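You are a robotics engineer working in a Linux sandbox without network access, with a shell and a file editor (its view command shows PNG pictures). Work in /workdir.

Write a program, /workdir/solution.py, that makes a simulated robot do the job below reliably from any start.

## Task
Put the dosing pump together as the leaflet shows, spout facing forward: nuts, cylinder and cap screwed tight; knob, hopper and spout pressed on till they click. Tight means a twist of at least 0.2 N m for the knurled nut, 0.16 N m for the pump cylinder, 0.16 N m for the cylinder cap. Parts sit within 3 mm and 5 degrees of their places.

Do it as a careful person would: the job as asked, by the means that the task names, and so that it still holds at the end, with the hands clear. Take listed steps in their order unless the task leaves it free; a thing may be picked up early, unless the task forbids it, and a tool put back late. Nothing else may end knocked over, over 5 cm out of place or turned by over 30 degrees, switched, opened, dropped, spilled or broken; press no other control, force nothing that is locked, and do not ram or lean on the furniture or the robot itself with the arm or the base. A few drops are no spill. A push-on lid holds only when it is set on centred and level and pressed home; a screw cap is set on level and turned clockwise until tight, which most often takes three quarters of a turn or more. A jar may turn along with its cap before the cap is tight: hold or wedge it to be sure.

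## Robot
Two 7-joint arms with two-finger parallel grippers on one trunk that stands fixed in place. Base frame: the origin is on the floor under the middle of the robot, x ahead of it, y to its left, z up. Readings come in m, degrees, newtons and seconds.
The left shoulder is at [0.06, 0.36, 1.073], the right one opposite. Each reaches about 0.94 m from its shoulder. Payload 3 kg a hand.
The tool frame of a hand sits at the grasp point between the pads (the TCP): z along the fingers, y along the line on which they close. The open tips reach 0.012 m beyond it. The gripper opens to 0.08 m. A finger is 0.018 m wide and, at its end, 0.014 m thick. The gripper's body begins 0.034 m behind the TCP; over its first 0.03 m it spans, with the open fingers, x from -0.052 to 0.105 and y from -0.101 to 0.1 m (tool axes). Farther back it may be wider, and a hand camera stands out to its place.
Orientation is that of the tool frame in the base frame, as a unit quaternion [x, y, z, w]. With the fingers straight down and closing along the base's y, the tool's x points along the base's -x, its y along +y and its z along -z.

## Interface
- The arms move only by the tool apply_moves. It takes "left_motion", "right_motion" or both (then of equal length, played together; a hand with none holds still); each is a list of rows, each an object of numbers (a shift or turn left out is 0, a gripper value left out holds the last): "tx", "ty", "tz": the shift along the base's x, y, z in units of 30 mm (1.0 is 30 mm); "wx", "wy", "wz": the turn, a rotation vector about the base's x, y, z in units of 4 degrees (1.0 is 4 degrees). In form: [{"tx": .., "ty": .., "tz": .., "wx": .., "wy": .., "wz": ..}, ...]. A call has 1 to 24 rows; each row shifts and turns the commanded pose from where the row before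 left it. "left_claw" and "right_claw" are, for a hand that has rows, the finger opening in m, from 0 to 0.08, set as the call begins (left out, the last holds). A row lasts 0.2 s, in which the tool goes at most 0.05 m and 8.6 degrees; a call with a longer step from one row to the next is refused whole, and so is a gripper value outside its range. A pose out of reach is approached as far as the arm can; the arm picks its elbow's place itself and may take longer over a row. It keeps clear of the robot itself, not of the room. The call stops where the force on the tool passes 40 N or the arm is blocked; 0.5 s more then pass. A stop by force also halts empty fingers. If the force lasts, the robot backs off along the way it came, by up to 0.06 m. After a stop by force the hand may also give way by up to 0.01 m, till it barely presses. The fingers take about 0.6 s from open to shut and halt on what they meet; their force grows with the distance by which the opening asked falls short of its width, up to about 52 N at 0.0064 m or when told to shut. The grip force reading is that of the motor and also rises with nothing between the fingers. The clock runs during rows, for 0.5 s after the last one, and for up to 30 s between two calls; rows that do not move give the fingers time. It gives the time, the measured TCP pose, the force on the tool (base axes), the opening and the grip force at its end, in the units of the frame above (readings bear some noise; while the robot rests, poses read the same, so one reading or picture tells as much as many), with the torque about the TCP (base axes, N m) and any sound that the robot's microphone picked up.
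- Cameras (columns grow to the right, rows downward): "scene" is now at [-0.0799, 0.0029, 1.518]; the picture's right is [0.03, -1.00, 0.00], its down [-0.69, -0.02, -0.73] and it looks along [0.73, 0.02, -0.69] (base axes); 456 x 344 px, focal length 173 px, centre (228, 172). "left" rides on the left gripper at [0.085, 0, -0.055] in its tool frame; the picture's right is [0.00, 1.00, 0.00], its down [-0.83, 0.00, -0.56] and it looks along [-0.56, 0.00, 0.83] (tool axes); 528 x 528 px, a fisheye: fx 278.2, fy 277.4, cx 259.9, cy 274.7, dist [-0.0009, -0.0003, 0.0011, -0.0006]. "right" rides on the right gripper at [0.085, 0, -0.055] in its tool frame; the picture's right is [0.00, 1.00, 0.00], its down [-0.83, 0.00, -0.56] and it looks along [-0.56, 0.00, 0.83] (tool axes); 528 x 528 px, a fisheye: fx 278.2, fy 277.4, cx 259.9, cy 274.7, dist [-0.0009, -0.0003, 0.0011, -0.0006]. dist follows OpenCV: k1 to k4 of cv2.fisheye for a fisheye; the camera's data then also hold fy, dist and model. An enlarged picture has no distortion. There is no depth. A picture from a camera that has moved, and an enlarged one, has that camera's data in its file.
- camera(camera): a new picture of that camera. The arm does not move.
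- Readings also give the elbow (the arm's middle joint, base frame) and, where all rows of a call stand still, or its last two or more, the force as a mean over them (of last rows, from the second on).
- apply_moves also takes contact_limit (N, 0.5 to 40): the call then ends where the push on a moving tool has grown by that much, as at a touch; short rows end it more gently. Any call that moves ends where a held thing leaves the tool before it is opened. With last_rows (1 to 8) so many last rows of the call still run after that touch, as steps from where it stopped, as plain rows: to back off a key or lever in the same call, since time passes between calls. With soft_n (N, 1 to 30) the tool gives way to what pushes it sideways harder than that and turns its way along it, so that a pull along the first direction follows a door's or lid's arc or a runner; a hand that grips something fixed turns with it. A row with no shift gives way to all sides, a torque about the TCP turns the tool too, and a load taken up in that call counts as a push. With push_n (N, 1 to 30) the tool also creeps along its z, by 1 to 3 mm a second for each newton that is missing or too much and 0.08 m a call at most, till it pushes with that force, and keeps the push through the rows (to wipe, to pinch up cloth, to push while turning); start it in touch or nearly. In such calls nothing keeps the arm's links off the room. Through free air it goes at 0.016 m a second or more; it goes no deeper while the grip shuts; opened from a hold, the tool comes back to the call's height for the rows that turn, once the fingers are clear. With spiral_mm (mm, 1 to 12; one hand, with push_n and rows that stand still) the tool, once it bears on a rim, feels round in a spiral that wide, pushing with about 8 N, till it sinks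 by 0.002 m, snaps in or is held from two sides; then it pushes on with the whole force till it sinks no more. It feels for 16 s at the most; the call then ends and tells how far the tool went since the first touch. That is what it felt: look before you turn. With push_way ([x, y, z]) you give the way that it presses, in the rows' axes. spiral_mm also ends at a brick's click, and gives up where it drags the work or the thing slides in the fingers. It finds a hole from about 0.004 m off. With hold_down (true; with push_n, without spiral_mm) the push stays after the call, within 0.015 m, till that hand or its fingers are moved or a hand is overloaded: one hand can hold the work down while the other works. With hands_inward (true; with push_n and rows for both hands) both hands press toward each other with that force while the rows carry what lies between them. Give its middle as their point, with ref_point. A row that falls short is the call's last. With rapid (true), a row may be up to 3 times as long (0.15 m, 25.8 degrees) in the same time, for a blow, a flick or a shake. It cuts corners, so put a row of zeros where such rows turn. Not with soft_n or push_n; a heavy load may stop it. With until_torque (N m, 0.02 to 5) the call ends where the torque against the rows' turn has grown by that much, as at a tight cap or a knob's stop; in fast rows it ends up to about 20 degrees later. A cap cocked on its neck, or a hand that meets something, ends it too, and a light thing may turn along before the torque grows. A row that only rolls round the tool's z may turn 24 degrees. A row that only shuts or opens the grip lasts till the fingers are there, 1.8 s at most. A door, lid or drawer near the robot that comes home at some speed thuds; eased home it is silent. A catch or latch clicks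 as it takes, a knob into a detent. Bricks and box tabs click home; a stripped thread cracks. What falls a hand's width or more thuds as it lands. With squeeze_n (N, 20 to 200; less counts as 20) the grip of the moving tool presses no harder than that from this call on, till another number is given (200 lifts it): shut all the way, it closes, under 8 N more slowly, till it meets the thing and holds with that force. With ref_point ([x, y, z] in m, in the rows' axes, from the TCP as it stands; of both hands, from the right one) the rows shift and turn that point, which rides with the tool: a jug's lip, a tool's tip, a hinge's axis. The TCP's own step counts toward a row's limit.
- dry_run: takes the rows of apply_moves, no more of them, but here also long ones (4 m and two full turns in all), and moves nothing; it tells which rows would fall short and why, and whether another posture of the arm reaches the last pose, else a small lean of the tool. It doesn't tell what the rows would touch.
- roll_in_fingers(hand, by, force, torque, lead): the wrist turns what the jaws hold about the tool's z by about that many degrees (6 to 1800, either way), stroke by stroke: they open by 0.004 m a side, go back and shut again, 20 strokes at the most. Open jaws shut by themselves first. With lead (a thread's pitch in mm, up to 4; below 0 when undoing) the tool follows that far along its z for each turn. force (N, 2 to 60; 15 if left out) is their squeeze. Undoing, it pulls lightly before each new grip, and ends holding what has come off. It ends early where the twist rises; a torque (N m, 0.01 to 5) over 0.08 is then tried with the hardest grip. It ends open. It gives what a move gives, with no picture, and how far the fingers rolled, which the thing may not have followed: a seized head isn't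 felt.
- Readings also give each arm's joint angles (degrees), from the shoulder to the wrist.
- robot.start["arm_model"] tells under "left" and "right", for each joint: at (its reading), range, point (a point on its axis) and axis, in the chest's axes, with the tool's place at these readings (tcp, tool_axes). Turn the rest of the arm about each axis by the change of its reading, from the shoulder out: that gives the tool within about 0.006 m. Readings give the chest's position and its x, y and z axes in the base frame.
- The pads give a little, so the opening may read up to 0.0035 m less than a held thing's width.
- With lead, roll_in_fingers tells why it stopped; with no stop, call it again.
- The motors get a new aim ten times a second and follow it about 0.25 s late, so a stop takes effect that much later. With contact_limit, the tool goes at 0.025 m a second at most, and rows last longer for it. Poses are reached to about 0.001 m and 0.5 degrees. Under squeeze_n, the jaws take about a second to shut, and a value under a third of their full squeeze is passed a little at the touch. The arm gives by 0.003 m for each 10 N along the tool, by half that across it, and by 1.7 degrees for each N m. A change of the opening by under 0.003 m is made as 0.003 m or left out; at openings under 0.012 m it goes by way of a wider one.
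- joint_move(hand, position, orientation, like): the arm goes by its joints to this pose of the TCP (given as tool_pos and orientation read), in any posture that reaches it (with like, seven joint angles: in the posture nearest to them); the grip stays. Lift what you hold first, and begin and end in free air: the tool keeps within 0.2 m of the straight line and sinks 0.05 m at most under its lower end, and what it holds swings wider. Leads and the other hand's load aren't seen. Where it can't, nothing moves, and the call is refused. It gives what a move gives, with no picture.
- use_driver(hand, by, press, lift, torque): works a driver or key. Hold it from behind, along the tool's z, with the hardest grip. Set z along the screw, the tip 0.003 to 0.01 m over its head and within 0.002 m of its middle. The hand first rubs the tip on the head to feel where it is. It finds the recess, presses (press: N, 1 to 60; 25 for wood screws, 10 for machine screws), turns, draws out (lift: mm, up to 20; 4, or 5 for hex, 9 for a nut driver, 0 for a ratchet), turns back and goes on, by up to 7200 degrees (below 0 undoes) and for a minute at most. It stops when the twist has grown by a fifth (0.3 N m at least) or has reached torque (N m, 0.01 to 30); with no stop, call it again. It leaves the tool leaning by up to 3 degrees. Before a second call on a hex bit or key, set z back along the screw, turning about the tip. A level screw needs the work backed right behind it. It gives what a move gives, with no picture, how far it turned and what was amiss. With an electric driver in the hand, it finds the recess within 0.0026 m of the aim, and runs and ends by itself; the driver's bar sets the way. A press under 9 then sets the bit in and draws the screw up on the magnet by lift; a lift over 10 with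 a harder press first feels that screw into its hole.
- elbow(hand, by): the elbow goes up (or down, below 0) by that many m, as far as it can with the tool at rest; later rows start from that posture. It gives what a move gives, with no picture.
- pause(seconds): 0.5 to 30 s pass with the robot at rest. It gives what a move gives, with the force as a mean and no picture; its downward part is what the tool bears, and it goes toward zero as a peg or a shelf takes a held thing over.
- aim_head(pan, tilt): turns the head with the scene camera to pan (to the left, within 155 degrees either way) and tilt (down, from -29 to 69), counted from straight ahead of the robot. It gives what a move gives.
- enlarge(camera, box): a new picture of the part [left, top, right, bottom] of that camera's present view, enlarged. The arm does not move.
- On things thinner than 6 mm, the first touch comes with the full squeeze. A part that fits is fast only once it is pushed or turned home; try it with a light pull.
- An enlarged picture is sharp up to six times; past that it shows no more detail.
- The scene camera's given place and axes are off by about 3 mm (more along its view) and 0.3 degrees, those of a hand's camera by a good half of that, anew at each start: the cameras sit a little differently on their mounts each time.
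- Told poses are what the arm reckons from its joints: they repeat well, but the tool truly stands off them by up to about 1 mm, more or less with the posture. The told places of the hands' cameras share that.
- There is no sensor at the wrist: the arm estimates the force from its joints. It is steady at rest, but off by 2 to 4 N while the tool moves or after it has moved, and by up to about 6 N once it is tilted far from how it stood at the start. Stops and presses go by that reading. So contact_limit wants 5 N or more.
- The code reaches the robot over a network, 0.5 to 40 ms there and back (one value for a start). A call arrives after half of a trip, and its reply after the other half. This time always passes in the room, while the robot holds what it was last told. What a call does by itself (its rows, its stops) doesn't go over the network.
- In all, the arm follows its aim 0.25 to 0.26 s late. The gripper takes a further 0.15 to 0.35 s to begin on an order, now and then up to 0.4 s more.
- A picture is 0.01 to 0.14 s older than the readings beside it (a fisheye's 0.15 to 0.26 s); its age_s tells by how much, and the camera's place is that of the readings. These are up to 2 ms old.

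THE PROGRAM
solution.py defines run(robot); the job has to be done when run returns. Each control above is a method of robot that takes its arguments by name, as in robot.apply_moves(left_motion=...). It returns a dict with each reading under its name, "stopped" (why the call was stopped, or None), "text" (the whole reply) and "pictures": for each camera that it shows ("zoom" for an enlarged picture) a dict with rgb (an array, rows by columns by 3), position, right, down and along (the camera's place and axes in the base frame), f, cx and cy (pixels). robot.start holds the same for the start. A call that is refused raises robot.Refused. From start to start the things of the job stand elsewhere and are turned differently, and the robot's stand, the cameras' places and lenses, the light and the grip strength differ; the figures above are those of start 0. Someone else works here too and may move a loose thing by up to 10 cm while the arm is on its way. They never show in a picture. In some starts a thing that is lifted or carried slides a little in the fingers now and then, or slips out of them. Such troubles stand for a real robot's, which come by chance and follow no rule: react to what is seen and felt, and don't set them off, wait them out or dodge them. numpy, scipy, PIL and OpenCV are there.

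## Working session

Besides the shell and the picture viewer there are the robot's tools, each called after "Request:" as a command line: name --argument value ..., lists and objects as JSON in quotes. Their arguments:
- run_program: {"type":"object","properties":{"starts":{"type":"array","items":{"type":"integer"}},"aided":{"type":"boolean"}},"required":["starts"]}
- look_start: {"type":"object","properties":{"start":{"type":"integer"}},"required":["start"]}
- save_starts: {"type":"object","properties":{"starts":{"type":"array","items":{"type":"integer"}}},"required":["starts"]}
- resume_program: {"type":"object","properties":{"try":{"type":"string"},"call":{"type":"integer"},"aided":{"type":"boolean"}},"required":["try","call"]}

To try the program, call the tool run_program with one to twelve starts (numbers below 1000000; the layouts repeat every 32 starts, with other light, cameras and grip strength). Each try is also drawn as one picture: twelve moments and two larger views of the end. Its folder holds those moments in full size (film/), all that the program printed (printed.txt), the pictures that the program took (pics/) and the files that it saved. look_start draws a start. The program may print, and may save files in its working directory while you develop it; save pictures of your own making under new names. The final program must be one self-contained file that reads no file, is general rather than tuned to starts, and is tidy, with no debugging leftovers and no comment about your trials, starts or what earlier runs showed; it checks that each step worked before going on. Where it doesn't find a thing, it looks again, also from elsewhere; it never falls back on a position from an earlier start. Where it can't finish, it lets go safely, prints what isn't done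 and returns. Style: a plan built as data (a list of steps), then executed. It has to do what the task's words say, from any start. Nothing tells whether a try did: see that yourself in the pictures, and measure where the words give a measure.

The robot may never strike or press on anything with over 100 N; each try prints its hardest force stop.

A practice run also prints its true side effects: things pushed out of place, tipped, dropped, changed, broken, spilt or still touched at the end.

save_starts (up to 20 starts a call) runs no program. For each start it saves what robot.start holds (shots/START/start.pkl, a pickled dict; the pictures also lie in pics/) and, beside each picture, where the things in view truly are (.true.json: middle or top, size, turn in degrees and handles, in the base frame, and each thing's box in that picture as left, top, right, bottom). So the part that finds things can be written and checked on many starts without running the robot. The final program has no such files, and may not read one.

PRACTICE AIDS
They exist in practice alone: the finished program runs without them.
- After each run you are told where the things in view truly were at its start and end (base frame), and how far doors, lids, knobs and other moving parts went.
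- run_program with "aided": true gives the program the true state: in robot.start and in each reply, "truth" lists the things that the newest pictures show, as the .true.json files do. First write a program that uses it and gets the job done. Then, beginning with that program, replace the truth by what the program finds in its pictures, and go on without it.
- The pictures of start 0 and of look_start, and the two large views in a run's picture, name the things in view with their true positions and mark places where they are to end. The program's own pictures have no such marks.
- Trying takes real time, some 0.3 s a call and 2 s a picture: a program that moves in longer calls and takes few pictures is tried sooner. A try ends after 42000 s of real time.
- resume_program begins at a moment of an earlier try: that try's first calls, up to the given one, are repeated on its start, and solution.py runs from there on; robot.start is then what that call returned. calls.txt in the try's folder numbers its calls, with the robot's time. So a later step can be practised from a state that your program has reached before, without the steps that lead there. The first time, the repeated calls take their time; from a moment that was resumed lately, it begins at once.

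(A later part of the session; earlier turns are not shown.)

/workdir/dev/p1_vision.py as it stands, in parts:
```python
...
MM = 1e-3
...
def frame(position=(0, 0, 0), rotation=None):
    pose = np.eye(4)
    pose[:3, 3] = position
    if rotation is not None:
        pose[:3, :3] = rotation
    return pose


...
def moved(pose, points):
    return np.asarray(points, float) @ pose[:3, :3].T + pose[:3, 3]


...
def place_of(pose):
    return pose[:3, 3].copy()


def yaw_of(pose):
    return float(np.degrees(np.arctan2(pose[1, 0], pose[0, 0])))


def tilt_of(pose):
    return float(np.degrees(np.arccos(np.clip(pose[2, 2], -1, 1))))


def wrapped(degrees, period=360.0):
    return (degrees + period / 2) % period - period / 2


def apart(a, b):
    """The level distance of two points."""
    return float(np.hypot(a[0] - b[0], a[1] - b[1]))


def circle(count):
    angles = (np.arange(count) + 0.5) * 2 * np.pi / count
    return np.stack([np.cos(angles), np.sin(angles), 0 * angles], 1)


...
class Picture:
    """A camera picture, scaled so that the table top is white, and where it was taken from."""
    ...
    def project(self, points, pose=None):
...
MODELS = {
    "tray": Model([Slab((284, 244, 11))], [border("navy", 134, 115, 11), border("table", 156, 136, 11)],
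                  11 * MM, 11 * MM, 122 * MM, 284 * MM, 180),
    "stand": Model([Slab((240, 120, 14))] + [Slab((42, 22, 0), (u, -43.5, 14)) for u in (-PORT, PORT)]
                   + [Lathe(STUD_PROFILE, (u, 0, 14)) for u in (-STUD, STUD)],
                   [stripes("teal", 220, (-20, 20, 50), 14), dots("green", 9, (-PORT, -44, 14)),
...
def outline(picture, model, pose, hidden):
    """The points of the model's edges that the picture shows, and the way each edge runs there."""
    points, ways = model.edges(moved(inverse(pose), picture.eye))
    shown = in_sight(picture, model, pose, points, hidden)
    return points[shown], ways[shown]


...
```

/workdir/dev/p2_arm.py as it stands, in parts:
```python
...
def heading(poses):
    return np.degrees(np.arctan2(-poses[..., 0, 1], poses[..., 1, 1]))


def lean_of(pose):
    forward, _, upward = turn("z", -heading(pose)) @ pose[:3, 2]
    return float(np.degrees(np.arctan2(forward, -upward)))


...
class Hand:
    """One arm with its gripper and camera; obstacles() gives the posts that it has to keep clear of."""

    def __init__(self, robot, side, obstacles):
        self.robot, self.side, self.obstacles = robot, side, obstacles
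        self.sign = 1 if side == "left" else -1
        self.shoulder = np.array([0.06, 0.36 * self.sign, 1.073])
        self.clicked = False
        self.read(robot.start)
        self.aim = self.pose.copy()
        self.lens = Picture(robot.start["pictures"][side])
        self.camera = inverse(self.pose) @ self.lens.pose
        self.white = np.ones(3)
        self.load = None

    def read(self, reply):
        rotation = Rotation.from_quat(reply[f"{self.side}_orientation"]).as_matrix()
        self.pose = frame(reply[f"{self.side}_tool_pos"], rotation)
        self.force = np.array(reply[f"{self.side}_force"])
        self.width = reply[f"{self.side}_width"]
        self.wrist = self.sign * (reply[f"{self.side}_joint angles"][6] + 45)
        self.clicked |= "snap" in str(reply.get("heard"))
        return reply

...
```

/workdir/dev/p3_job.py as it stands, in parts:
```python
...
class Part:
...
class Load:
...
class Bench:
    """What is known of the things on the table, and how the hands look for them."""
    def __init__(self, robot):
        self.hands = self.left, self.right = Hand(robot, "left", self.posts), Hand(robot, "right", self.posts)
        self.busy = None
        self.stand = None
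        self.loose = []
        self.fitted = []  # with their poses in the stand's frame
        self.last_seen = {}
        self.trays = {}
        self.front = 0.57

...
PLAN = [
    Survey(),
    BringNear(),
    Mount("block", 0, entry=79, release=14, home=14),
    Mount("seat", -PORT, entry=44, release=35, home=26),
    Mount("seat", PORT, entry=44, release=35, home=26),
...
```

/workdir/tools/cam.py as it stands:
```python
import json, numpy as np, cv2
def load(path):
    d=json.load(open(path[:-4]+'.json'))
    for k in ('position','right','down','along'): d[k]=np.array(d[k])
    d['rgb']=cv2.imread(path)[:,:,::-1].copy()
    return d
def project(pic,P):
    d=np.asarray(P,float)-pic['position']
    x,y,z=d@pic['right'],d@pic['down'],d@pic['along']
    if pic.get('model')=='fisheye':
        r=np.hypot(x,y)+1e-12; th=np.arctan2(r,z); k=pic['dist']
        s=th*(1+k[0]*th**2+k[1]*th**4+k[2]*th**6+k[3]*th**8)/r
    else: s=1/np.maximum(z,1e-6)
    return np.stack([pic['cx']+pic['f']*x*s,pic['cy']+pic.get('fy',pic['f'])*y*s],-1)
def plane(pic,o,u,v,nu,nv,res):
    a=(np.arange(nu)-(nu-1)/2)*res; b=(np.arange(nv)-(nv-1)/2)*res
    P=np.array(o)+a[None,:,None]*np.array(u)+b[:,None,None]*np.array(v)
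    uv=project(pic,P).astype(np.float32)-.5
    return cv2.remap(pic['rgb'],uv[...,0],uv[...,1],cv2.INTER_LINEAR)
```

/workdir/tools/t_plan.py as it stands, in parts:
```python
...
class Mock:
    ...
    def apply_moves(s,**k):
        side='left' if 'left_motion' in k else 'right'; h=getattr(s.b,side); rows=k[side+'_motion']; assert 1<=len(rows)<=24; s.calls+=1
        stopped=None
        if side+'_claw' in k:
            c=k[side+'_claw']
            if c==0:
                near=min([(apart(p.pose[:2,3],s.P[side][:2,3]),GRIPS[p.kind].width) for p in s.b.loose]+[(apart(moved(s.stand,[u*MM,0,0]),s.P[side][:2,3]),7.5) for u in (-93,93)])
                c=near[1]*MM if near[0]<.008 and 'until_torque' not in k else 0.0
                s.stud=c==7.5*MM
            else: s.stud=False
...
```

```bash
cd /workdir && sed -n 361,700p dev/p3_job.py
```

```text
                + lack(nearest - bench.front, 0, 12 * MM)
                + np.min([strain(rolls[0] + flip) + strain(rolls[1] + flip) for flip in (0, 180)], 0))

    def pulls(self, bench, centre, axis):
        """Where each pull (by side, way and length) takes the stand, and what it costs."""
        end = axis * self.SIDES
        angle = np.angle(end / self.WAYS)
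        after = self.WAYS * np.exp(2j * np.arctan(np.tan(angle / 2) * np.exp(-self.LENGTHS / self.TRAIL)))
        start = centre + STUD * MM * end
        finish = start + self.WAYS * self.LENGTHS
        centres, axes = finish - STUD * MM * after, after * self.SIDES
        wanted = min(15 * MM, self.room(bench, np.array(centre), np.array(axis)))
        tightest = np.minimum.accumulate(self.room(bench, centres, axes), -1)
        stretch = np.min([np.maximum(np.abs(start - flat(hand.shoulder)), np.abs(finish - flat(hand.shoulder)))
                          for hand in bench.hands], 0)
        cost = (3 + 8 * self.LENGTHS + lack(tightest, wanted, 4 * MM) + lack(-stretch, -0.785, 4 * MM)
                + lack(-np.abs(angle), -1.8, 0.2) + lack(centres.real - bench.front, 50 * MM, 4 * MM))
        return np.stack([centres, axes, cost], -1).reshape(-1, 3)

    def best_pull(self, bench):
        """The stud and the shift that begin the best way of up to three pulls; None if the stand may stay."""
        cover = bench.find("cover").pose
        centre, axis = flat(place_of(bench.stand)), flat(bench.stand[:, 0])
        least, choice = self.awkwardness(bench, cover, centre, axis), None
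        ends = self.pulls(bench, centre, axis)
        firsts = np.arange(len(ends))
        for pulls_left in (2, 1, 0):
            costs, awkward = ends[:, 2].real, self.awkwardness(bench, cover, ends[:, 0], ends[:, 1])
            index = np.argmin(costs + awkward)
            if costs[index] + awkward[index] < least:
                least, choice = costs[index] + awkward[index], firsts[index]
            order = [i for i in np.argsort(costs + 0.3 * np.sqrt(awkward))[:20000] if costs[i] + 3 < least]
            if not order or not pulls_left:
                break
            cells = np.round(ends[order, 0] / 0.025) + 1000 * np.round(np.angle(ends[order, 1]) / 0.2)
            order = np.array(order)[np.sort(np.unique(cells, return_index=True)[1])[:150]]
            ends = np.vstack([self.pulls(bench, *ends[i, :2]) + (0, 0, costs[i]) for i in order])
            firsts = np.repeat(firsts[order], len(ends) // len(order))
        if choice is None:
            return None
        side, way, length = np.unravel_index(choice, (2, len(self.WAYS), len(self.LENGTHS)))
        shift = self.WAYS[way, 0] * self.LENGTHS[length]
        return STUD * self.SIDES[side, 0, 0], np.array([shift.real, shift.imag, 0])

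    @staticmethod
    def pull(bench, u, shift):
        stud, posts = place_of(bench.site(u, 60)), bench.posts()
        posts = posts[np.linalg.norm(posts[:, :2] - stud[:2], axis=1) > MM]
        poses = np.array([frame(stud, pointing(yaw)) for yaw in range(0, 360, 10)])
        across = np.abs(poses[:, :3, 0] @ shift) / np.linalg.norm(shift)
        costs = np.array([np.max([hand.drawbacks(frame(share * shift) @ poses, 0.04, posts) for share in (0, 0.5, 1)], 0)
                          + 2 * across + np.abs(hand.roll(poses) - hand.wrist) / 200 + 2 * (hand is not bench.busy)
                          for hand in bench.hands])
        which, index = np.unravel_index(np.argmin(costs), costs.shape)
        hand = bench.use(bench.hands[which])
        hand.travel(raised(poses[index], 60 * MM), claw=0.04)
        bench.measure_stand(hand, stud + lattice((-60, 60), (-60, 60), (-46, 19)))
        grasp = frame(place_of(bench.site(u, 60)), poses[index, :3, :3])
        if hand.move(raised(grasp, 40 * MM), grasp, contact_limit=8):
            raise Setback("the fingers met something on the way to the stud")
        hand.close_on(7.5 * MM, 200)
        hand.move(raised(grasp, 8 * MM), frame(shift + 8 * MM * UP) @ grasp, contact_limit=30)
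        hand.move(frame((*hand.aim[:2, 3], grasp[2, 3]), grasp[:3, :3]), stride=4 * MM)
        hand.move(claw=0.04, still=1)
        bench.stand = frame(place_of(hand.pose) - place_of(grasp)) @ bench.stand
        hand.rise(45 * MM)

    def do(self, bench):
        for _ in range(6):
            pull = self.best_pull(bench)
            if pull is None:
                return
            self.pull(bench, *pull)
            bench.find_stand()


def hand_over(bench, part, height, width):
    """Brings a hand upright over a fitted part and measures the stand there.

    Gives the hand, and its pose with the TCP on the part's axis at this height (mm) over the table."""
    u = part.pose[0, 3] / MM
    poses = np.array([frame(place_of(bench.site(u, height)), pointing(yaw)) for yaw in range(0, 360, 5)])
    watched = moved(bench.stand @ part.pose, UP * part.model.height)
    costs = np.array([hand.drawbacks(poses, width, bench.posts(part), watched)
                      + np.abs(hand.roll(poses) - hand.wrist) / 100 + 5 * (hand is not bench.busy)
                      for hand in bench.hands])
    which, index = np.unravel_index(np.argmin(costs), costs.shape)
    if costs.min() > 2 * HOPELESS:
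        raise Setback(f"no hand gets at the {part.kind}")
    hand = bench.use(bench.hands[which])
    hand.travel(raised(poses[index], 35 * MM), claw=width)
    bench.measure_stand(hand, part.model.box(bench.stand @ part.pose, 18 * MM))
    return hand, frame(place_of(bench.site(u, height)), poses[index, :3, :3])


def push_down(bench, part, depths):
    """Pushes on a fitted part with the fingertips, by these further depths (mm) or till it clicks."""
    top = (part.pose[2, 3] + part.model.height) / MM
    hand, pose = hand_over(bench, part, top + 12, max(0, GRIPS[part.kind].width - 16) * MM)
    hand.settle(raised(pose, 12 * MM))
    hand.clicked, bias = False, hand.force
    hand.rise(-16 * MM, contact_limit=8)
    for depth in depths:
        giving = np.clip(hand.force - bias, -10, 10) * (0.15 * MM, 0.15 * MM, 0)
        if hand.clicked or hand.move(frame(giving - depth * MM * UP) @ hand.aim, stride=9 * MM, firmly=True):
            break
    hand.move(frame((*hand.aim[:2, 3], pose[2, 3] + 35 * MM), hand.aim[:3, :3]), still=2)
    hand.resume_aim()
    return hand.clicked


class Press:
    """Presses a part on till it clicks."""

    def __str__(self):
        return "pressing it on"

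    def do(self, bench, part):
        part.fast = part.fast or push_down(bench, part, (4, 4, 4, 3, 9))
        if not part.fast:
            raise Setback(f"the {part.kind} didn't click")


@dataclass
class Screw:
    """Runs a part down its thread in long strokes of the wrist, then tightens it to the torque."""
    height: float   # of the TCP over the table, mm
    degrees: float  # about how far it turns
    pitch: float
    torque: float
    STROKE = 264

    def __str__(self):
        return "screwing it tight"

    def do(self, bench, part):
        opening = (GRIPS[part.kind].width + 10) * MM
        hand, pose = hand_over(bench, part, self.height, opening)
        hand.move(raised(pose, 25 * MM))
        hand.settle(pose)
        back = hand.wrist - self.STROKE / 2
        for _ in range(int(self.degrees / self.STROKE) + 2):
            hand.spin(back, claw=opening)
            back = -self.STROKE
            if hand.spin(self.STROKE, claw=0, squeeze_n=22, until_torque=0.45):
                break
        hand.spin(hand.wrist, claw=opening)
        tight = any(hand.screw_home(self.torque, self.pitch) for _ in range(3))
        hand.rise(40 * MM, claw=opening, still=2)
        hand.resume_aim()
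        if not tight:
            raise Setback(f"the {part.kind} didn't come tight")


@dataclass
class Mount:
    """Brings a part to its place; heights are those of its foot over the table, in mm."""
    kind: str
    u: float        # its place along the stand
    entry: float    # where it meets what guides it
    release: float  # where it is let go
    home: float     # where it ends
    finish: object = None
    pin: str = ""   # the pin that it is aimed at, if it goes over one

    def __str__(self):
        side = "" if self.u == 0 else " on the IN side" if self.u < 0 else " on the OUT side"
        return f"setting the {self.kind} in{side}" + (f" and {self.finish}" if self.finish else "")

    def choose(self, bench, part):
        """The hand, its hold on the part and the part's turn at its place that have the fewest drawbacks."""
        grip, posts = GRIPS[self.kind], bench.posts(part)
        turns = np.array([upright((0, 0, 0), yaw) for yaw in np.arange(0, 360, part.model.period or 15)])
        options = []
        for hand in bench.hands:
            for hold in grip.holds():
                picks, places = part.pose @ turns @ hold, bench.site(self.u, self.release) @ turns @ hold
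                if min(hand.reach_to_spare(picks).max(), hand.reach_to_spare(places).max()) < 0:
                    continue
                picking = (hand.drawbacks(picks, grip.opening * MM, posts, moved(part.pose, UP * part.model.face))
                           + np.abs(hand.roll(picks) - hand.wrist) / 200 + abs(lean_of(hold)) / 12)
                placing = hand.drawbacks(places, (grip.width + 10) * MM, posts, place_of(bench.site(self.u, self.entry)))
                cost = picking[:, None] + placing + np.abs(hand.roll(picks)[:, None] - hand.roll(places)) / 100
                i, j = np.unravel_index(np.argmin(cost), cost.shape)
                options.append((cost[i, j], hand, turns[i] @ hold, turns[j] @ inverse(turns[i])))
        cost, *choice = min(options, key=lambda option: option[0], default=[np.inf])
        if cost > 2 * HOPELESS:
            raise Setback(f"no hand can take the {self.kind} to its place")
        return choice

    def take(self, bench):
        part, grip = bench.find(self.kind), GRIPS[self.kind]
        hand, hold, turning = self.choose(bench, part)
        bench.use(hand).travel(raised(part.pose @ hold, (110 if part.model.length else 45) * MM), claw=grip.opening * MM)
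        bench.measure_loose(hand, part)
        grasp = part.pose @ hold
        if part.model.length:
            hand.move(raised(grasp, 35 * MM))
        if hand.move(raised(grasp, 30 * MM), grasp, contact_limit=8):
            raise Setback(f"the fingers met something on the way to the {self.kind}")
        hand.close_on(grip.width * MM, grip.squeeze)
        held = inverse(hand.pose) @ part.pose
        held[1, 3] = 0
        bench.loose.remove(part)
        hand.load = Load(part, held, turning)
        hand.rise(20 * MM, stride=10 * MM)
        return hand

    def aim(self, bench, hand):
        """Carries the part over its place, and measures both; gives the part's pose at the entry."""
        load, model = hand.load, MODELS[self.kind]
        hover = raised(bench.site(self.u, self.entry) @ load.turning, 25 * MM)
        if model.length:
            hover = min((hover @ frame((0, side * 0.115, 0)) for side in (-1, 1)),
                        key=lambda pose: apart(place_of(pose), hand.shoulder))
        hand.travel(hover @ inverse(load.grip))
        bench.measure_load(hand)
        entry = bench.site(self.u, self.entry)
        seen = model.box(bench.site(0, 14), 30 * MM) if model.length else moved(entry, lattice((-32, 32), (-32, 32), -8))
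        picture = bench.measure_stand(hand, seen)
        entry = bench.site(self.u, self.entry)
        if self.pin:
            tip = fit(picture, group([PINS[self.pin]]), entry, (1.5 * MM, 1.5 * MM, 0.03 * MM, 0.3, 0.3, 1e-3),
                      2 * MM, bench.screens(hand))
            if tip.support > 0.35:
                entry[:2, 3] = tip.pose[:2, 3]
        return entry @ load.turning

    def insert(self, hand, entry):
        """Lowers the part from its entry; where it bears on a rim, the hand feels for the way in."""
        plate = MODELS[self.kind].length > 0
        tool = entry @ inverse(hand.load.grip)
        if plate:
            hand.move(raised(tool, 20 * MM))
        hand.settle(raised(tool, 5 * MM), yaw_slack=0.3 if plate else 1.0)
        hand.clicked = False

        def still_to_go():
            return (hand.pose @ hand.load.grip)[2, 3] - TABLE - self.release * MM

        for spirals_left in (2, 1, 0):
            hand.rise(-max(still_to_go(), 0) - 1.5 * MM, contact_limit=16 if plate else 9, still=1)
            if still_to_go() < 1.8 * MM:
                return
            before = still_to_go()
            if spirals_left:
                hand.move(still=3, push_n=8, push_way=[0, 0, -1], spiral_mm=3)
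                hand.aim = hand.pose.copy()
            if before - still_to_go() < 1.5 * MM:
                break
        hand.move(raised(tool, 10 * MM), contact_limit=25)
        raise Setback(f"the {self.kind} didn't go in")

    def set_in(self, bench):
        hand = next((bench.use(hand) for hand in bench.hands if hand.load), None) or self.take(bench)
        self.insert(hand, self.aim(bench, hand))
        height = self.release if self.finish else self.home
        part = Part(self.kind, frame((self.u * MM, 0, height * MM)) @ hand.load.turning, hand.clicked)
        bench.fitted.append(part)
        hand.load = None
        hand.move(claw=hand.width + 10 * MM, still=1)
        hand.rise((110 if part.model.length else 35) * MM, still=2)
        hand.resume_aim()
        return part

    def do(self, bench):
        placed = [part for part in bench.fitted if part.kind == self.kind and abs(part.pose[0, 3] - self.u * MM) < MM]
        part = placed[0] if placed else self.set_in(bench)
        if self.finish:
            self.finish.do(bench, part)
            part.pose[2, 3] = self.home * MM
        seen = bench.measure_fitted(bench.busy, part)


NUT = Screw(height=84, degrees=2200, pitch=1.25, torque=0.3)
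PLAN = [
    Survey(),
    BringNear(),
    Mount("block", 0, entry=79, release=14, home=14),
    Mount("seat", -PORT, entry=44, release=35, home=26),
    Mount("seat", PORT, entry=44, release=35, home=26),
    Mount("ball", -PORT, entry=47, release=47, home=32),
    Mount("ball", PORT, entry=47, release=47, home=32),
    Mount("gasket", 0, entry=79, release=47.5, home=44),
    Mount("cover", 0, entry=79, release=47, home=47),
    Mount("nut", -STUD, entry=79, release=75, home=67, finish=NUT, pin="stud"),
    Mount("nut", STUD, entry=79, release=75, home=67, finish=NUT, pin="stud"),
    Mount("cylinder", 0, entry=67, release=61, home=57, finish=Screw(height=128, degrees=720, pitch=1.5, torque=0.25)),
    Mount("piston", 0, entry=133, release=72, home=72),
    Mount("cap", 0, entry=172, release=128, home=124, pin="rod",
          finish=Screw(height=144, degrees=720, pitch=1.5, torque=0.25)),
    Mount("knob", 0, entry=172, release=165, home=164, finish=Press(), pin="rod"),
    Mount("hopper", -PORT, entry=67, release=58, home=57, finish=Press()),
    Mount("spout", PORT, entry=67, release=58, home=57, finish=Press()),
]
ATTEMPTS = 5


def carry_out(step, bench, refused):
    """Does a step, with further attempts after setbacks; tells whether it is done."""
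    for attempt in range(ATTEMPTS):
        try:
            if attempt:
                bench.recover()
            step.do(bench)
            return True
        except (Setback, refused) as trouble:
            print(f"Setback in {step}: {trouble}")
    return False


def run(robot):
    bench = Bench(robot)
    remaining = list(PLAN)
    while remaining and carry_out(remaining[0], bench, robot.Refused):
        print(f"Done: {remaining.pop(0)}")
    for step in remaining:
        print(f"Not done: {step}")
    try:
        if remaining:
            bench.recover()
        bench.clear_hands()
    except (Setback, robot.Refused) as trouble:
        print(f"Not done: taking the hands away ({trouble})")
```

```bash
cd /workdir && cat dev/x0.py; cat tools/mk.sh tools/whole.py; ls runs | tail -20; du -sh runs; df -h . | tail -1
```

```text
import pickle, os, sys, time
sys.path.insert(0,'/workdir/tools')
np.set_printoptions(precision=4,suppress=True,linewidth=200)
def white_of(d):
    p=Picture(d,white=(1,1,1)); im,ok=p.plan(np.arange(.58,.9,.004),p.eye[1]+np.arange(-.3,.3,.004),TABLE)
    im=im[ok]; L=im.sum(1); return np.median(im[L>np.median(L)],0)
def say(h,tag=''):
    r=h.reply
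    extra=[l for l in r['text'].split('\n') if not l.startswith(('t:','left_','right_','left joints','right joints','chest','head'))]
    s,w=difference(h.aim,h.pose)
    print(tag,'p',h.pose[:3,3],'e',(s*1e3).round(1).tolist(),'F',h.force.tolist(),'w',h.width,*[e.split(';')[0][:150] for e in extra])
def show(tag,s):
    print(tag,'at',s.pose[:3,3],'yaw %.2f tilt %.2f sup %.2f col %.2f'%(yaw_of(s.pose),tilt_of(s.pose),s.support,s.colour))
NPIC=[0]
def keep(p,items,tag,hidden=None):
    im=np.clip(p.rgb*175,0,255).astype(np.uint8).copy()
    pickle.dump(dict(pose=p.pose,focal=p.focal,centre=p.centre,dist=p.dist,rgb=p.rgb.astype(np.float16),items=[x[1] for x in items],hand=getattr(hidden,'state',None)),open(f'v{NPIC[0]+1:02d}_{tag}.pkl','wb'))
    for m,pose in items:
        for q in p.project(moved(pose,outline(p,m,pose,hidden)[0])): cv2.circle(im,tuple(np.round(q).astype(int).tolist()),1,(255,0,255),-1)
    NPIC[0]+=1
    cv2.imwrite(f'v{NPIC[0]:02d}_{tag}.png',im[:,:,::-1])
def box_of(model,pose,margin=.008):
    a=max(model.length/2,model.breadth)+margin; b=model.breadth+margin
    return moved(pose,[(x,y,z) for x in (-a,a) for y in (-b,b) for z in (0,model.height)])
def truth(robot,name):
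    return [t for t in robot.camera(camera='scene')['truth'] if name in t['name']]
def save(S,L,R,name):
    for h in (L,R): S[h.side]=dict(white=h.white,aim=h.aim,camera=h.camera,lens=h.lens.__dict__)
    pickle.dump(S,open('/workdir/data/'+name+'.pkl','wb'))
def hands(robot,name=None):
    if name is None: return {},Hand(robot,'left'),Hand(robot,'right')
    S=pickle.load(open('/workdir/data/'+name+'.pkl','rb'))
    out=[]
    for side in ('left','right'):
        h=Hand.__new__(Hand); h.robot,h.side=robot,side
        h.shoulder=np.array([0.06,0.36 if side=='left' else -0.36,1.073]); h.__dict__.update(S[side]); h.lens=Picture.__new__(Picture); h.lens.__dict__.update(S[side]['lens']); out.append(h)
    r=robot.pause(seconds=.5)
    for h in out: h.read(r)
    return S,*out
def calibrate(h,model,pose,yaws,zs):
    pics=[]
    for yaw,z in zip(yaws,zs):
        h.move(frame([*pose[:2,3],z],pointing(yaw)),still=2)
        pics.append(h.closeup(box_of(model,pose)))
    s=fit(pics,model,pose,spread=np.array([.01,.01,.0003,.05,.05,5]),slide=.005,mount_spread=[.002]*3+[.2]*3,hidden=None)
    h.mount=s.mount; show('cal',s); print(' mount',s.mount)
    keep(pics[-1],[(model,s.pose)],'cal')
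    return s.pose
def measure(h,model,pose,tag,spread=None,slide=.004,hidden=None):
    hid=h.hides if hidden is None else (lambda p:h.hides(p)|hidden(p))
    hid=(lambda f:lambda p:f(p))(hid); hid.state=(h.pose,h.width)
    p=h.closeup(box_of(model,pose)); s=fit(p,model,pose,spread=spread,slide=slide,hidden=hid)
    show(tag,s); keep(p,[(model,s.pose)],tag,hid); return s.pose
def inhand(h,model,grip,tag):
    pose=h.pose@grip
    sp=np.array([.003,.0005,.003,.3,3,.5]) if model.length else np.array([.002,.0005,.002,.3,1.5,1e-3])
    pose=measure(h,model,pose,tag,spread=sp,slide=.002)
    g=inverse(h.pose)@pose; s,w=difference(grip,g); print('   grip change',(s*1e3).round(1),w.round(1)); return g
def align(h,goal,tag=''):
    h.move(goal,stride=.01,still=1)
    for i in range(2):
        s,w=difference(h.pose,goal)
        if np.hypot(*s[:2])<.0004: break
        h.move(frame([s[0],s[1],0])@h.aim,still=1)
    s,w=difference(goal,h.pose); print(tag,'aligned',(s*1e3).round(1),w.round(1))
def pick(h,pose,z,yaw,opening,squeeze=30,lean=0):
    g=frame([*pose[:2,3],z],pointing(yaw,lean))
    h.move(raised(g,.03),claw=opening); h.move(g,contact_limit=8); say(h,'down')
    h.move(claw=0,still=2,squeeze_n=squeeze); say(h,'shut')
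    grip=inverse(h.pose)@pose
    return grip

def find(h,name,near,r=.025,foot=.745):
    m=MODELS[name]; p=h.closeup(box_of(m,upright([near[0],near[1],foot]),.025))
    s=detect(p,m,((near[0]-r,near[0]+r),(near[1]-r,near[1]+r)),foot,hidden=h.hides,count=2)[0]
    show(name,s); keep(p,[(m,s.pose)],name,h.hides); return s.pose
def plate_on(L,S,name,foot,z,squeeze,flip=False):
    m=MODELS[name]; b=S[name]; y=wrapped(yaw_of(b),180); b=upright(b[:3,3],yaw_of(b))
    if flip: y-=180
    L.move(raised(L.aim,.06),frame([*b[:2,3],.95],pointing(-80)),frame([*b[:2,3],.90],pointing(y)),claw=.07,still=2)
    b=measure(L,m,b,name)
    grip=pick(L,b,z,y,.07,squeeze)
    L.move(raised(L.aim,.11),still=2)
    st=S['stand']; ty=yaw_of(st)-(0 if flip else 180)
    goal=upright([*st[:2,3],foot],ty)
    L.move(raised(goal,.84-foot)@inverse(grip),still=2)
    grip=inhand(L,m,grip,'held')
    align(L,raised(goal,.824-foot)@inverse(grip))
    L.move(raised(L.aim,foot-.824-.005),contact_limit=16,stride=.005); say(L,'down'); print((L.pose@grip)[:3,3])
    return grip,goal
def roll(h,**k):
    t0=h.reply['t']; r=h.read(h.robot.roll_in_fingers(hand=h.side,**k)); h.aim=h.pose.copy()
    print('roll',k,'dt %.1f'%(r['t']-t0),h.pose[:3,3],'yaw %.0f'%yaw_of(h.pose@frame(rotation=DOWN)),'w',h.width,h.force,[l for l in r['text'].split('\n') if not l.startswith(('t:','left_','right_','left joints','right joints','chest','head'))])
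def tru(robot,n,cam='right'): return [(t['centre'],t['yaw'],t['tilt']) for t in robot.camera(camera=cam)['truth'] if n in t['name']]
def cam_c(h):
    d=h.last_picture
    print(' c',((inverse(h.pose)@frame(d['position']))[:3,3]*1e3-[85,0,-55]).round(1),'yaw %.0f'%yaw_of(h.pose@frame(rotation=DOWN)),h.pose[:3,3])
def spin(h,deg,step=24,**k):
    n=int(np.ceil(abs(deg)/step)); t0=h.reply['t']
    rows=[{}]+[{'wz':-deg/n/4}]*n
    r=h.read(h.robot.apply_moves(**{h.side+'_motion':rows},**k))
    h.aim=h.pose.copy() if r['stopped'] else frame(h.aim[:3,3],turn('z',-deg)@h.aim[:3,:3])
    print('spin',deg,'dt %.1f'%(r['t']-t0),h.pose[:3,3],'q7',r[h.side+'_joint angles'][6],'F',h.force,'T',r[h.side+'_wrist_torque'],'w',h.width,(r['stopped'] or '')[:90])
#!/bin/bash
# mk.sh files... -> solution.py
cat "$@" > /workdir/solution.py
import sys,glob,time,os; sys.path.insert(0,'/workdir/tools')
from cam import load
from kin import things,pickle
for f in ('p1_vision','p2_arm','p3_job'): exec(compile(open(f'/workdir/dev/{f}.py').read(),f,'exec'))
np.set_printoptions(precision=3,suppress=True,linewidth=200)
def white(d):
    p=Picture(d,white=(1,1,1)); im,ok=p.plan(np.arange(.58,.9,.004),p.eye[1]+np.arange(-.3,.3,.004),TABLE)
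    im=im[ok]; L=im.sum(1); return np.median(im[L>np.median(L)],0)
def true_pose(t):
    c=np.array(t['centre']); n=t['name'].split()[1]
    if n=='spout': c=c+turn('z',t['yaw'])@[0,0.0146,0]
    return upright([c[0],c[1],t['foot_top_z'][0] if n!='spout' else .745],t['yaw'] if MODELS[n].period else 0)
def draw(p,model,pose,im=None,hidden=None,k=1):
    if im is None: im=cv2.resize(np.clip(p.rgb*175,0,255).astype(np.uint8),None,fx=k,fy=k,interpolation=cv2.INTER_CUBIC)
    for q in p.project(moved(pose,outline(p,model,pose,hidden)[0])): cv2.circle(im,tuple(np.round((q+.5)*k-.5).astype(int).tolist()),1,(255,0,255),-1)
    return im
008_start9
009_start0
010_start0
011_start0
012_start0
013_start0
014_start0
015_start0
016_start0
017_start0
018_start0
019_start0
020_start0
021_start0
022_start0
023_start0
024_start0
025_start0
026_start0
027_start0
327M	runs
/dev/vda        252G  2.0G   80G   3% /
```

```bash
cd /workdir && cat > dev/hook.py <<'EOF'


# ================================================================ development hook (not part of the final program)
import os, pickle, time as _time
np.set_printoptions(precision=4, suppress=True, linewidth=200)
_LOG = open("log.txt", "w", buffering=1)
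_G = dict(n=0, t=0.0, truth=None, pic=0, bench=None, fits=[], picture=None, depth=0)
def log(*a): print(f"[{_G['n']:4d} {_G['t']:6.1f}]", *a, file=_LOG)
def _mm(v, d=1): return np.round(np.asarray(v, float) / MM, d).tolist()

class Spy:
    def __init__(self, robot): self._r = robot; self.start = robot.start; self.Refused = robot.Refused
    def __getattr__(self, name):
        f = getattr(self._r, name)
        def call(**kw):
            _G['n'] += 1
            try: reply = f(**kw)
            except self.Refused as e:
                log('REFUSED', name, e); raise
            if 'truth' in reply and name in ('camera', 'enlarge'): _G['truth'] = reply['truth']
            if name in ('camera', 'enlarge'):
                _G['data'] = reply['pictures']['zoom' if name == 'enlarge' else kw['camera']]
                return reply
            t0, _G['t'] = _G['t'], reply.get('t', _G['t'])
            side = kw.get('hand') or ('left' if 'left_motion' in kw else 'right')
            rows = kw.get(side + '_motion', [])
            opts = {k.replace(side + '_', ''): (round(v, 4) if isinstance(v, float) else v) for k, v in kw.items() if not k.endswith('_motion') and k != 'hand'}
            pose = frame(reply[side + '_tool_pos'], Rotation.from_quat(reply[side + '_orientation']).as_matrix())
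            extra = [l[:260] for l in reply['text'].split('\n') if l.strip() and not l.startswith(('t:', 'left_', 'right_', 'left joints', 'right joints', 'chest', 'head'))]
            log(f"  {side[0].upper()} {name[:5]} r{len(rows)} dt{_G['t'] - t0:.1f}", opts or '', _mm(pose[:3, 3]), f"y{heading(pose):.0f} l{lean_of(pose):.0f} q7 {reply[side + '_joint angles'][6]:.0f} ez{reply[side + '_elbow'][2]:.2f}",
                'F', reply[side + '_force'], f"w{reply[side + '_width'] / MM:.1f}", *extra)
            return reply
        return call

def _state(b):
    P = lambda p: (p.kind, p.pose.copy(), p.fast)
    return dict(stand=b.stand, loose=[P(p) for p in b.loose], fitted=[P(p) for p in b.fitted], last_seen=dict(b.last_seen), trays=dict(b.trays), front=b.front,
                busy=b.busy and b.busy.side,
                hands=[dict({k: v for k, v in h.__dict__.items() if k not in ('robot', 'obstacles', 'lens', 'load')}, lens=dict(h.lens.__dict__, rgb=np.zeros((528, 528, 0))),
                            load=h.load and (P(h.load.part), h.load.grip, h.load.turning)) for h in b.hands])
def _restore(robot, s):
    b = Bench.__new__(Bench); hs = []
    for d in s['hands']:
        h = Hand.__new__(Hand); h.__dict__.update(d); h.robot, h.obstacles = robot, b.posts
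        h.lens = Picture.__new__(Picture); h.lens.__dict__.update(d['lens'])
        h.load = d['load'] and Load(Part(*d['load'][0]), *d['load'][1:]); hs.append(h)
    b.hands = b.left, b.right = tuple(hs)
    b.busy = s['busy'] and getattr(b, s['busy'])
    b.stand, b.last_seen, b.trays, b.front = s['stand'], s['last_seen'], s['trays'], s['front']
    b.loose, b.fitted = [Part(*p) for p in s['loose']], [Part(*p) for p in s['fitted']]
    return b

def _flush():
    p = _G['picture']
    if p is None: return
    im = np.clip(p.rgb * 175, 0, 255).astype(np.uint8)[:, :, ::-1].copy()
    raw = im.copy()
    for model, seen, hidden, points in _G['fits']:
        for q in p.project(points): cv2.circle(im, tuple(np.round(q).astype(int).tolist()), 1, (255, 0, 255) if seen.support > .3 else (0, 200, 255), -1)
    cv2.imwrite(f"v/{_G['pic']:03d}.jpg", im, [1, 85])
    _G['picture'], _G['fits'] = None, []

def _watch(name):
    old = getattr(Hand, name)
    def new(self, *a):
        _flush()
        p = old(self, *a)
        _G['pic'] += 1; _G['picture'] = p
        d = dict(_G['data']); d['rgb'] = cv2.imencode('.png', np.asarray(d['rgb']), [16, 1])[1]
        pickle.dump(dict(data=d, pose=p.pose, side=self.side, state=_state(_G['bench']), truth=_G['truth'], n=_G['n']), open(f"v/{_G['pic']:03d}.pkl", 'wb'))
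        log(f"picture {_G['pic']} {self.side} {name} f{p.focal[0]:.0f}")
        return p
    setattr(Hand, name, new)
_watch('view'); _watch('closeup')

def _true(kind, near):
    ts = [t for t in _G['truth'] or [] if t['name'].split()[-1].rstrip('0123456789_') == kind or t['name'].split()[1:2] == [kind]]
    return min(ts, key=lambda t: apart(t['centre'], near)) if ts else None
def _against(kind, pose):
    t = _true(kind, place_of(pose))
    if t is None: return ''
    m = MODELS[kind]
    c = moved(pose, (0, -0.0146 if kind == 'spout' else 0, m.height / 2))
    return f"| err {_mm(c[:2] - t['centre'][:2])} z {_mm(pose[2, 3] - t['foot_top_z'][0])} yaw {wrapped(yaw_of(pose) - t['yaw'], m.period) if m.period else 0:.1f} tilt {t.get('tilt')}"

_fit = fit
def fit(picture, model, guess, spread=None, slide=3 * MM, hidden=None):
    seen = _fit(picture, model, guess, spread, slide, hidden)
    kind = next((k for k, m in MODELS.items() if m is model), None)
    if kind is None and model.shapes[0] is MODELS['stand']: kind = 'stand'
    if seen.score > 0.2 or not _G['depth']:
        log(f"    fit {kind} sup {seen.support:.2f} col {seen.colour:.2f} at {_mm(place_of(seen.pose))} yaw {yaw_of(seen.pose):.1f} tilt {tilt_of(seen.pose):.1f} shift {_mm(place_of(seen.pose) - place_of(guess))}",
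            _against(kind, seen.pose) if kind and kind != 'tray' else '')
        if picture is _G['picture']: _G['fits'].append((model, seen, hidden, moved(seen.pose, outline(picture, model, seen.pose, hidden)[0])))
    return seen
_detect = detect
def detect(*a, **k):
    _G['depth'] += 1
    try: return _detect(*a, **k)
    finally: _G['depth'] -= 1

_print = print
def print(*a, **k):
    _print(*a, **k)
    if 'file' not in k: log('>>>', *a)

_carry_out = carry_out
def carry_out(step, bench, refused):
    _G['bench'] = bench
    index = next(i for i, s in enumerate(_FULL) if s is step)
    pickle.dump(dict(_state(bench), step=index, n=_G['n']), open(f"s{index:02d}.pkl", 'wb'))
    log(f"=== step {index}: {step}   cpu {_time.process_time():.0f} wall {_time.time() - _G['t0']:.0f}")
    return _carry_out(step, bench, refused)

_FULL, _run, _Bench = list(PLAN), run, Bench
def run(robot):
    global Bench
    os.makedirs('v', exist_ok=True); _G['t0'] = _time.time()
    spy = Spy(robot)
    if RESUME:
        s = pickle.load(open(RESUME, 'rb')); _G['n'] = s['n']
        b = _restore(spy, s); Bench = lambda robot: b
        PLAN[:] = PLAN[s['step']:LAST]
    else:
        PLAN[:] = PLAN[:LAST]
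    try: _run(spy)
    finally:
        _flush(); log(f"end cpu {_time.process_time():.0f} wall {_time.time() - _G['t0']:.0f}")
RESUME, LAST = None, None
EOF
cat > tools/dev.sh <<'EOF'
#!/bin/bash
# dev.sh [last_step] [resume_pickle]
cd /workdir; cat dev/p1_vision.py dev/p2_arm.py dev/p3_job.py dev/hook.py > solution.py
[ -n "$1" ] && echo "LAST = $1" >> solution.py
[ -n "$2" ] && echo "RESUME = '$2'" >> solution.py
python3 -c "import ast;ast.parse(open('/workdir/solution.py').read())"
EOF
chmod +x tools/dev.sh; tools/dev.sh 5; cat runs/027_start0/calls.txt | head -8; python3 -c "
import json;print(json.load(open('/workdir/shots/0/pics/000_right.true.json'))if 0 else '')"; ls shots/0 shots/0/pics; head -c 1200 shots/0/pics/*scene.true.json
```

```text
1 1.6 s apply_moves
2 3.7 s apply_moves
3 7.0 s apply_moves
4 9.2 s apply_moves
5 10.1 s apply_moves
6 14.0 s apply_moves
7 14.8 s apply_moves
8 17.3 s apply_moves

shots/0:
pics
start.pkl

shots/0/pics:
000_left.json
000_left.png
000_left.true.json
000_right.json
000_right.png
000_right.true.json
000_scene.json
000_scene.png
000_scene.true.json
{"time_s": 0.0, "things": [{"name": "pump stand", "centre": [0.694, 0.069, 0.78], "size": [0.24, 0.12, 0.079], "yaw": 60.0, "tilt": 0, "foot_top_z": [0.74, 0.819], "box": [202, 162, 243, 190]}, {"name": "valve block", "centre": [0.712, 0.459, 0.76], "size": [0.216, 0.048, 0.03], "yaw": 16.0, "tilt": 0, "foot_top_z": [0.745, 0.775], "box": [157, 159, 167, 185]}, {"name": "pump gasket", "centre": [0.734, 0.382, 0.758], "size": [0.216, 0.048, 0.003], "yaw": 16.0, "tilt": 0, "foot_top_z": [0.757, 0.76], "box": [171, 159, 180, 182]}, {"name": "valve cover", "centre": [0.757, 0.304, 0.755], "size": [0.216, 0.048, 0.02], "yaw": 16.0, "tilt": 0, "foot_top_z": [0.745, 0.765], "box": [183, 160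, 193, 181]}, {"name": "valve seat", "centre": [0.71, -0.204, 0.757], "size": [0.024, 0.024, 0.024], "yaw": -82.0, "tilt": 0, "foot_top_z": [0.745, 0.769]}, {"name": "valve ball", "centre": [0.645, -0.212, 0.753], "size": [0.016, 0.016, 0.016], "yaw": -82.0, "tilt": 0, "foot_top_z": [0.745, 0.761]}, {"name": "valve seat", "centre": [0.72, -0.279, 0.757], "size": [0.024, 0.024, 0.024], "yaw": -82.0, "tilt": 0, "foot_top_z": [0.745, 0.769]}, {"name": "valve ball", "centre": [0.655, -0.288, 0.753], "size":
```

```bash
cd /workdir && tools/dev.sh && tail -3 solution.py
```

```text
    finally:
        _flush(); log(f"end cpu {_time.process_time():.0f} wall {_time.time() - _G['t0']:.0f}")
RESUME, LAST = None, None
```

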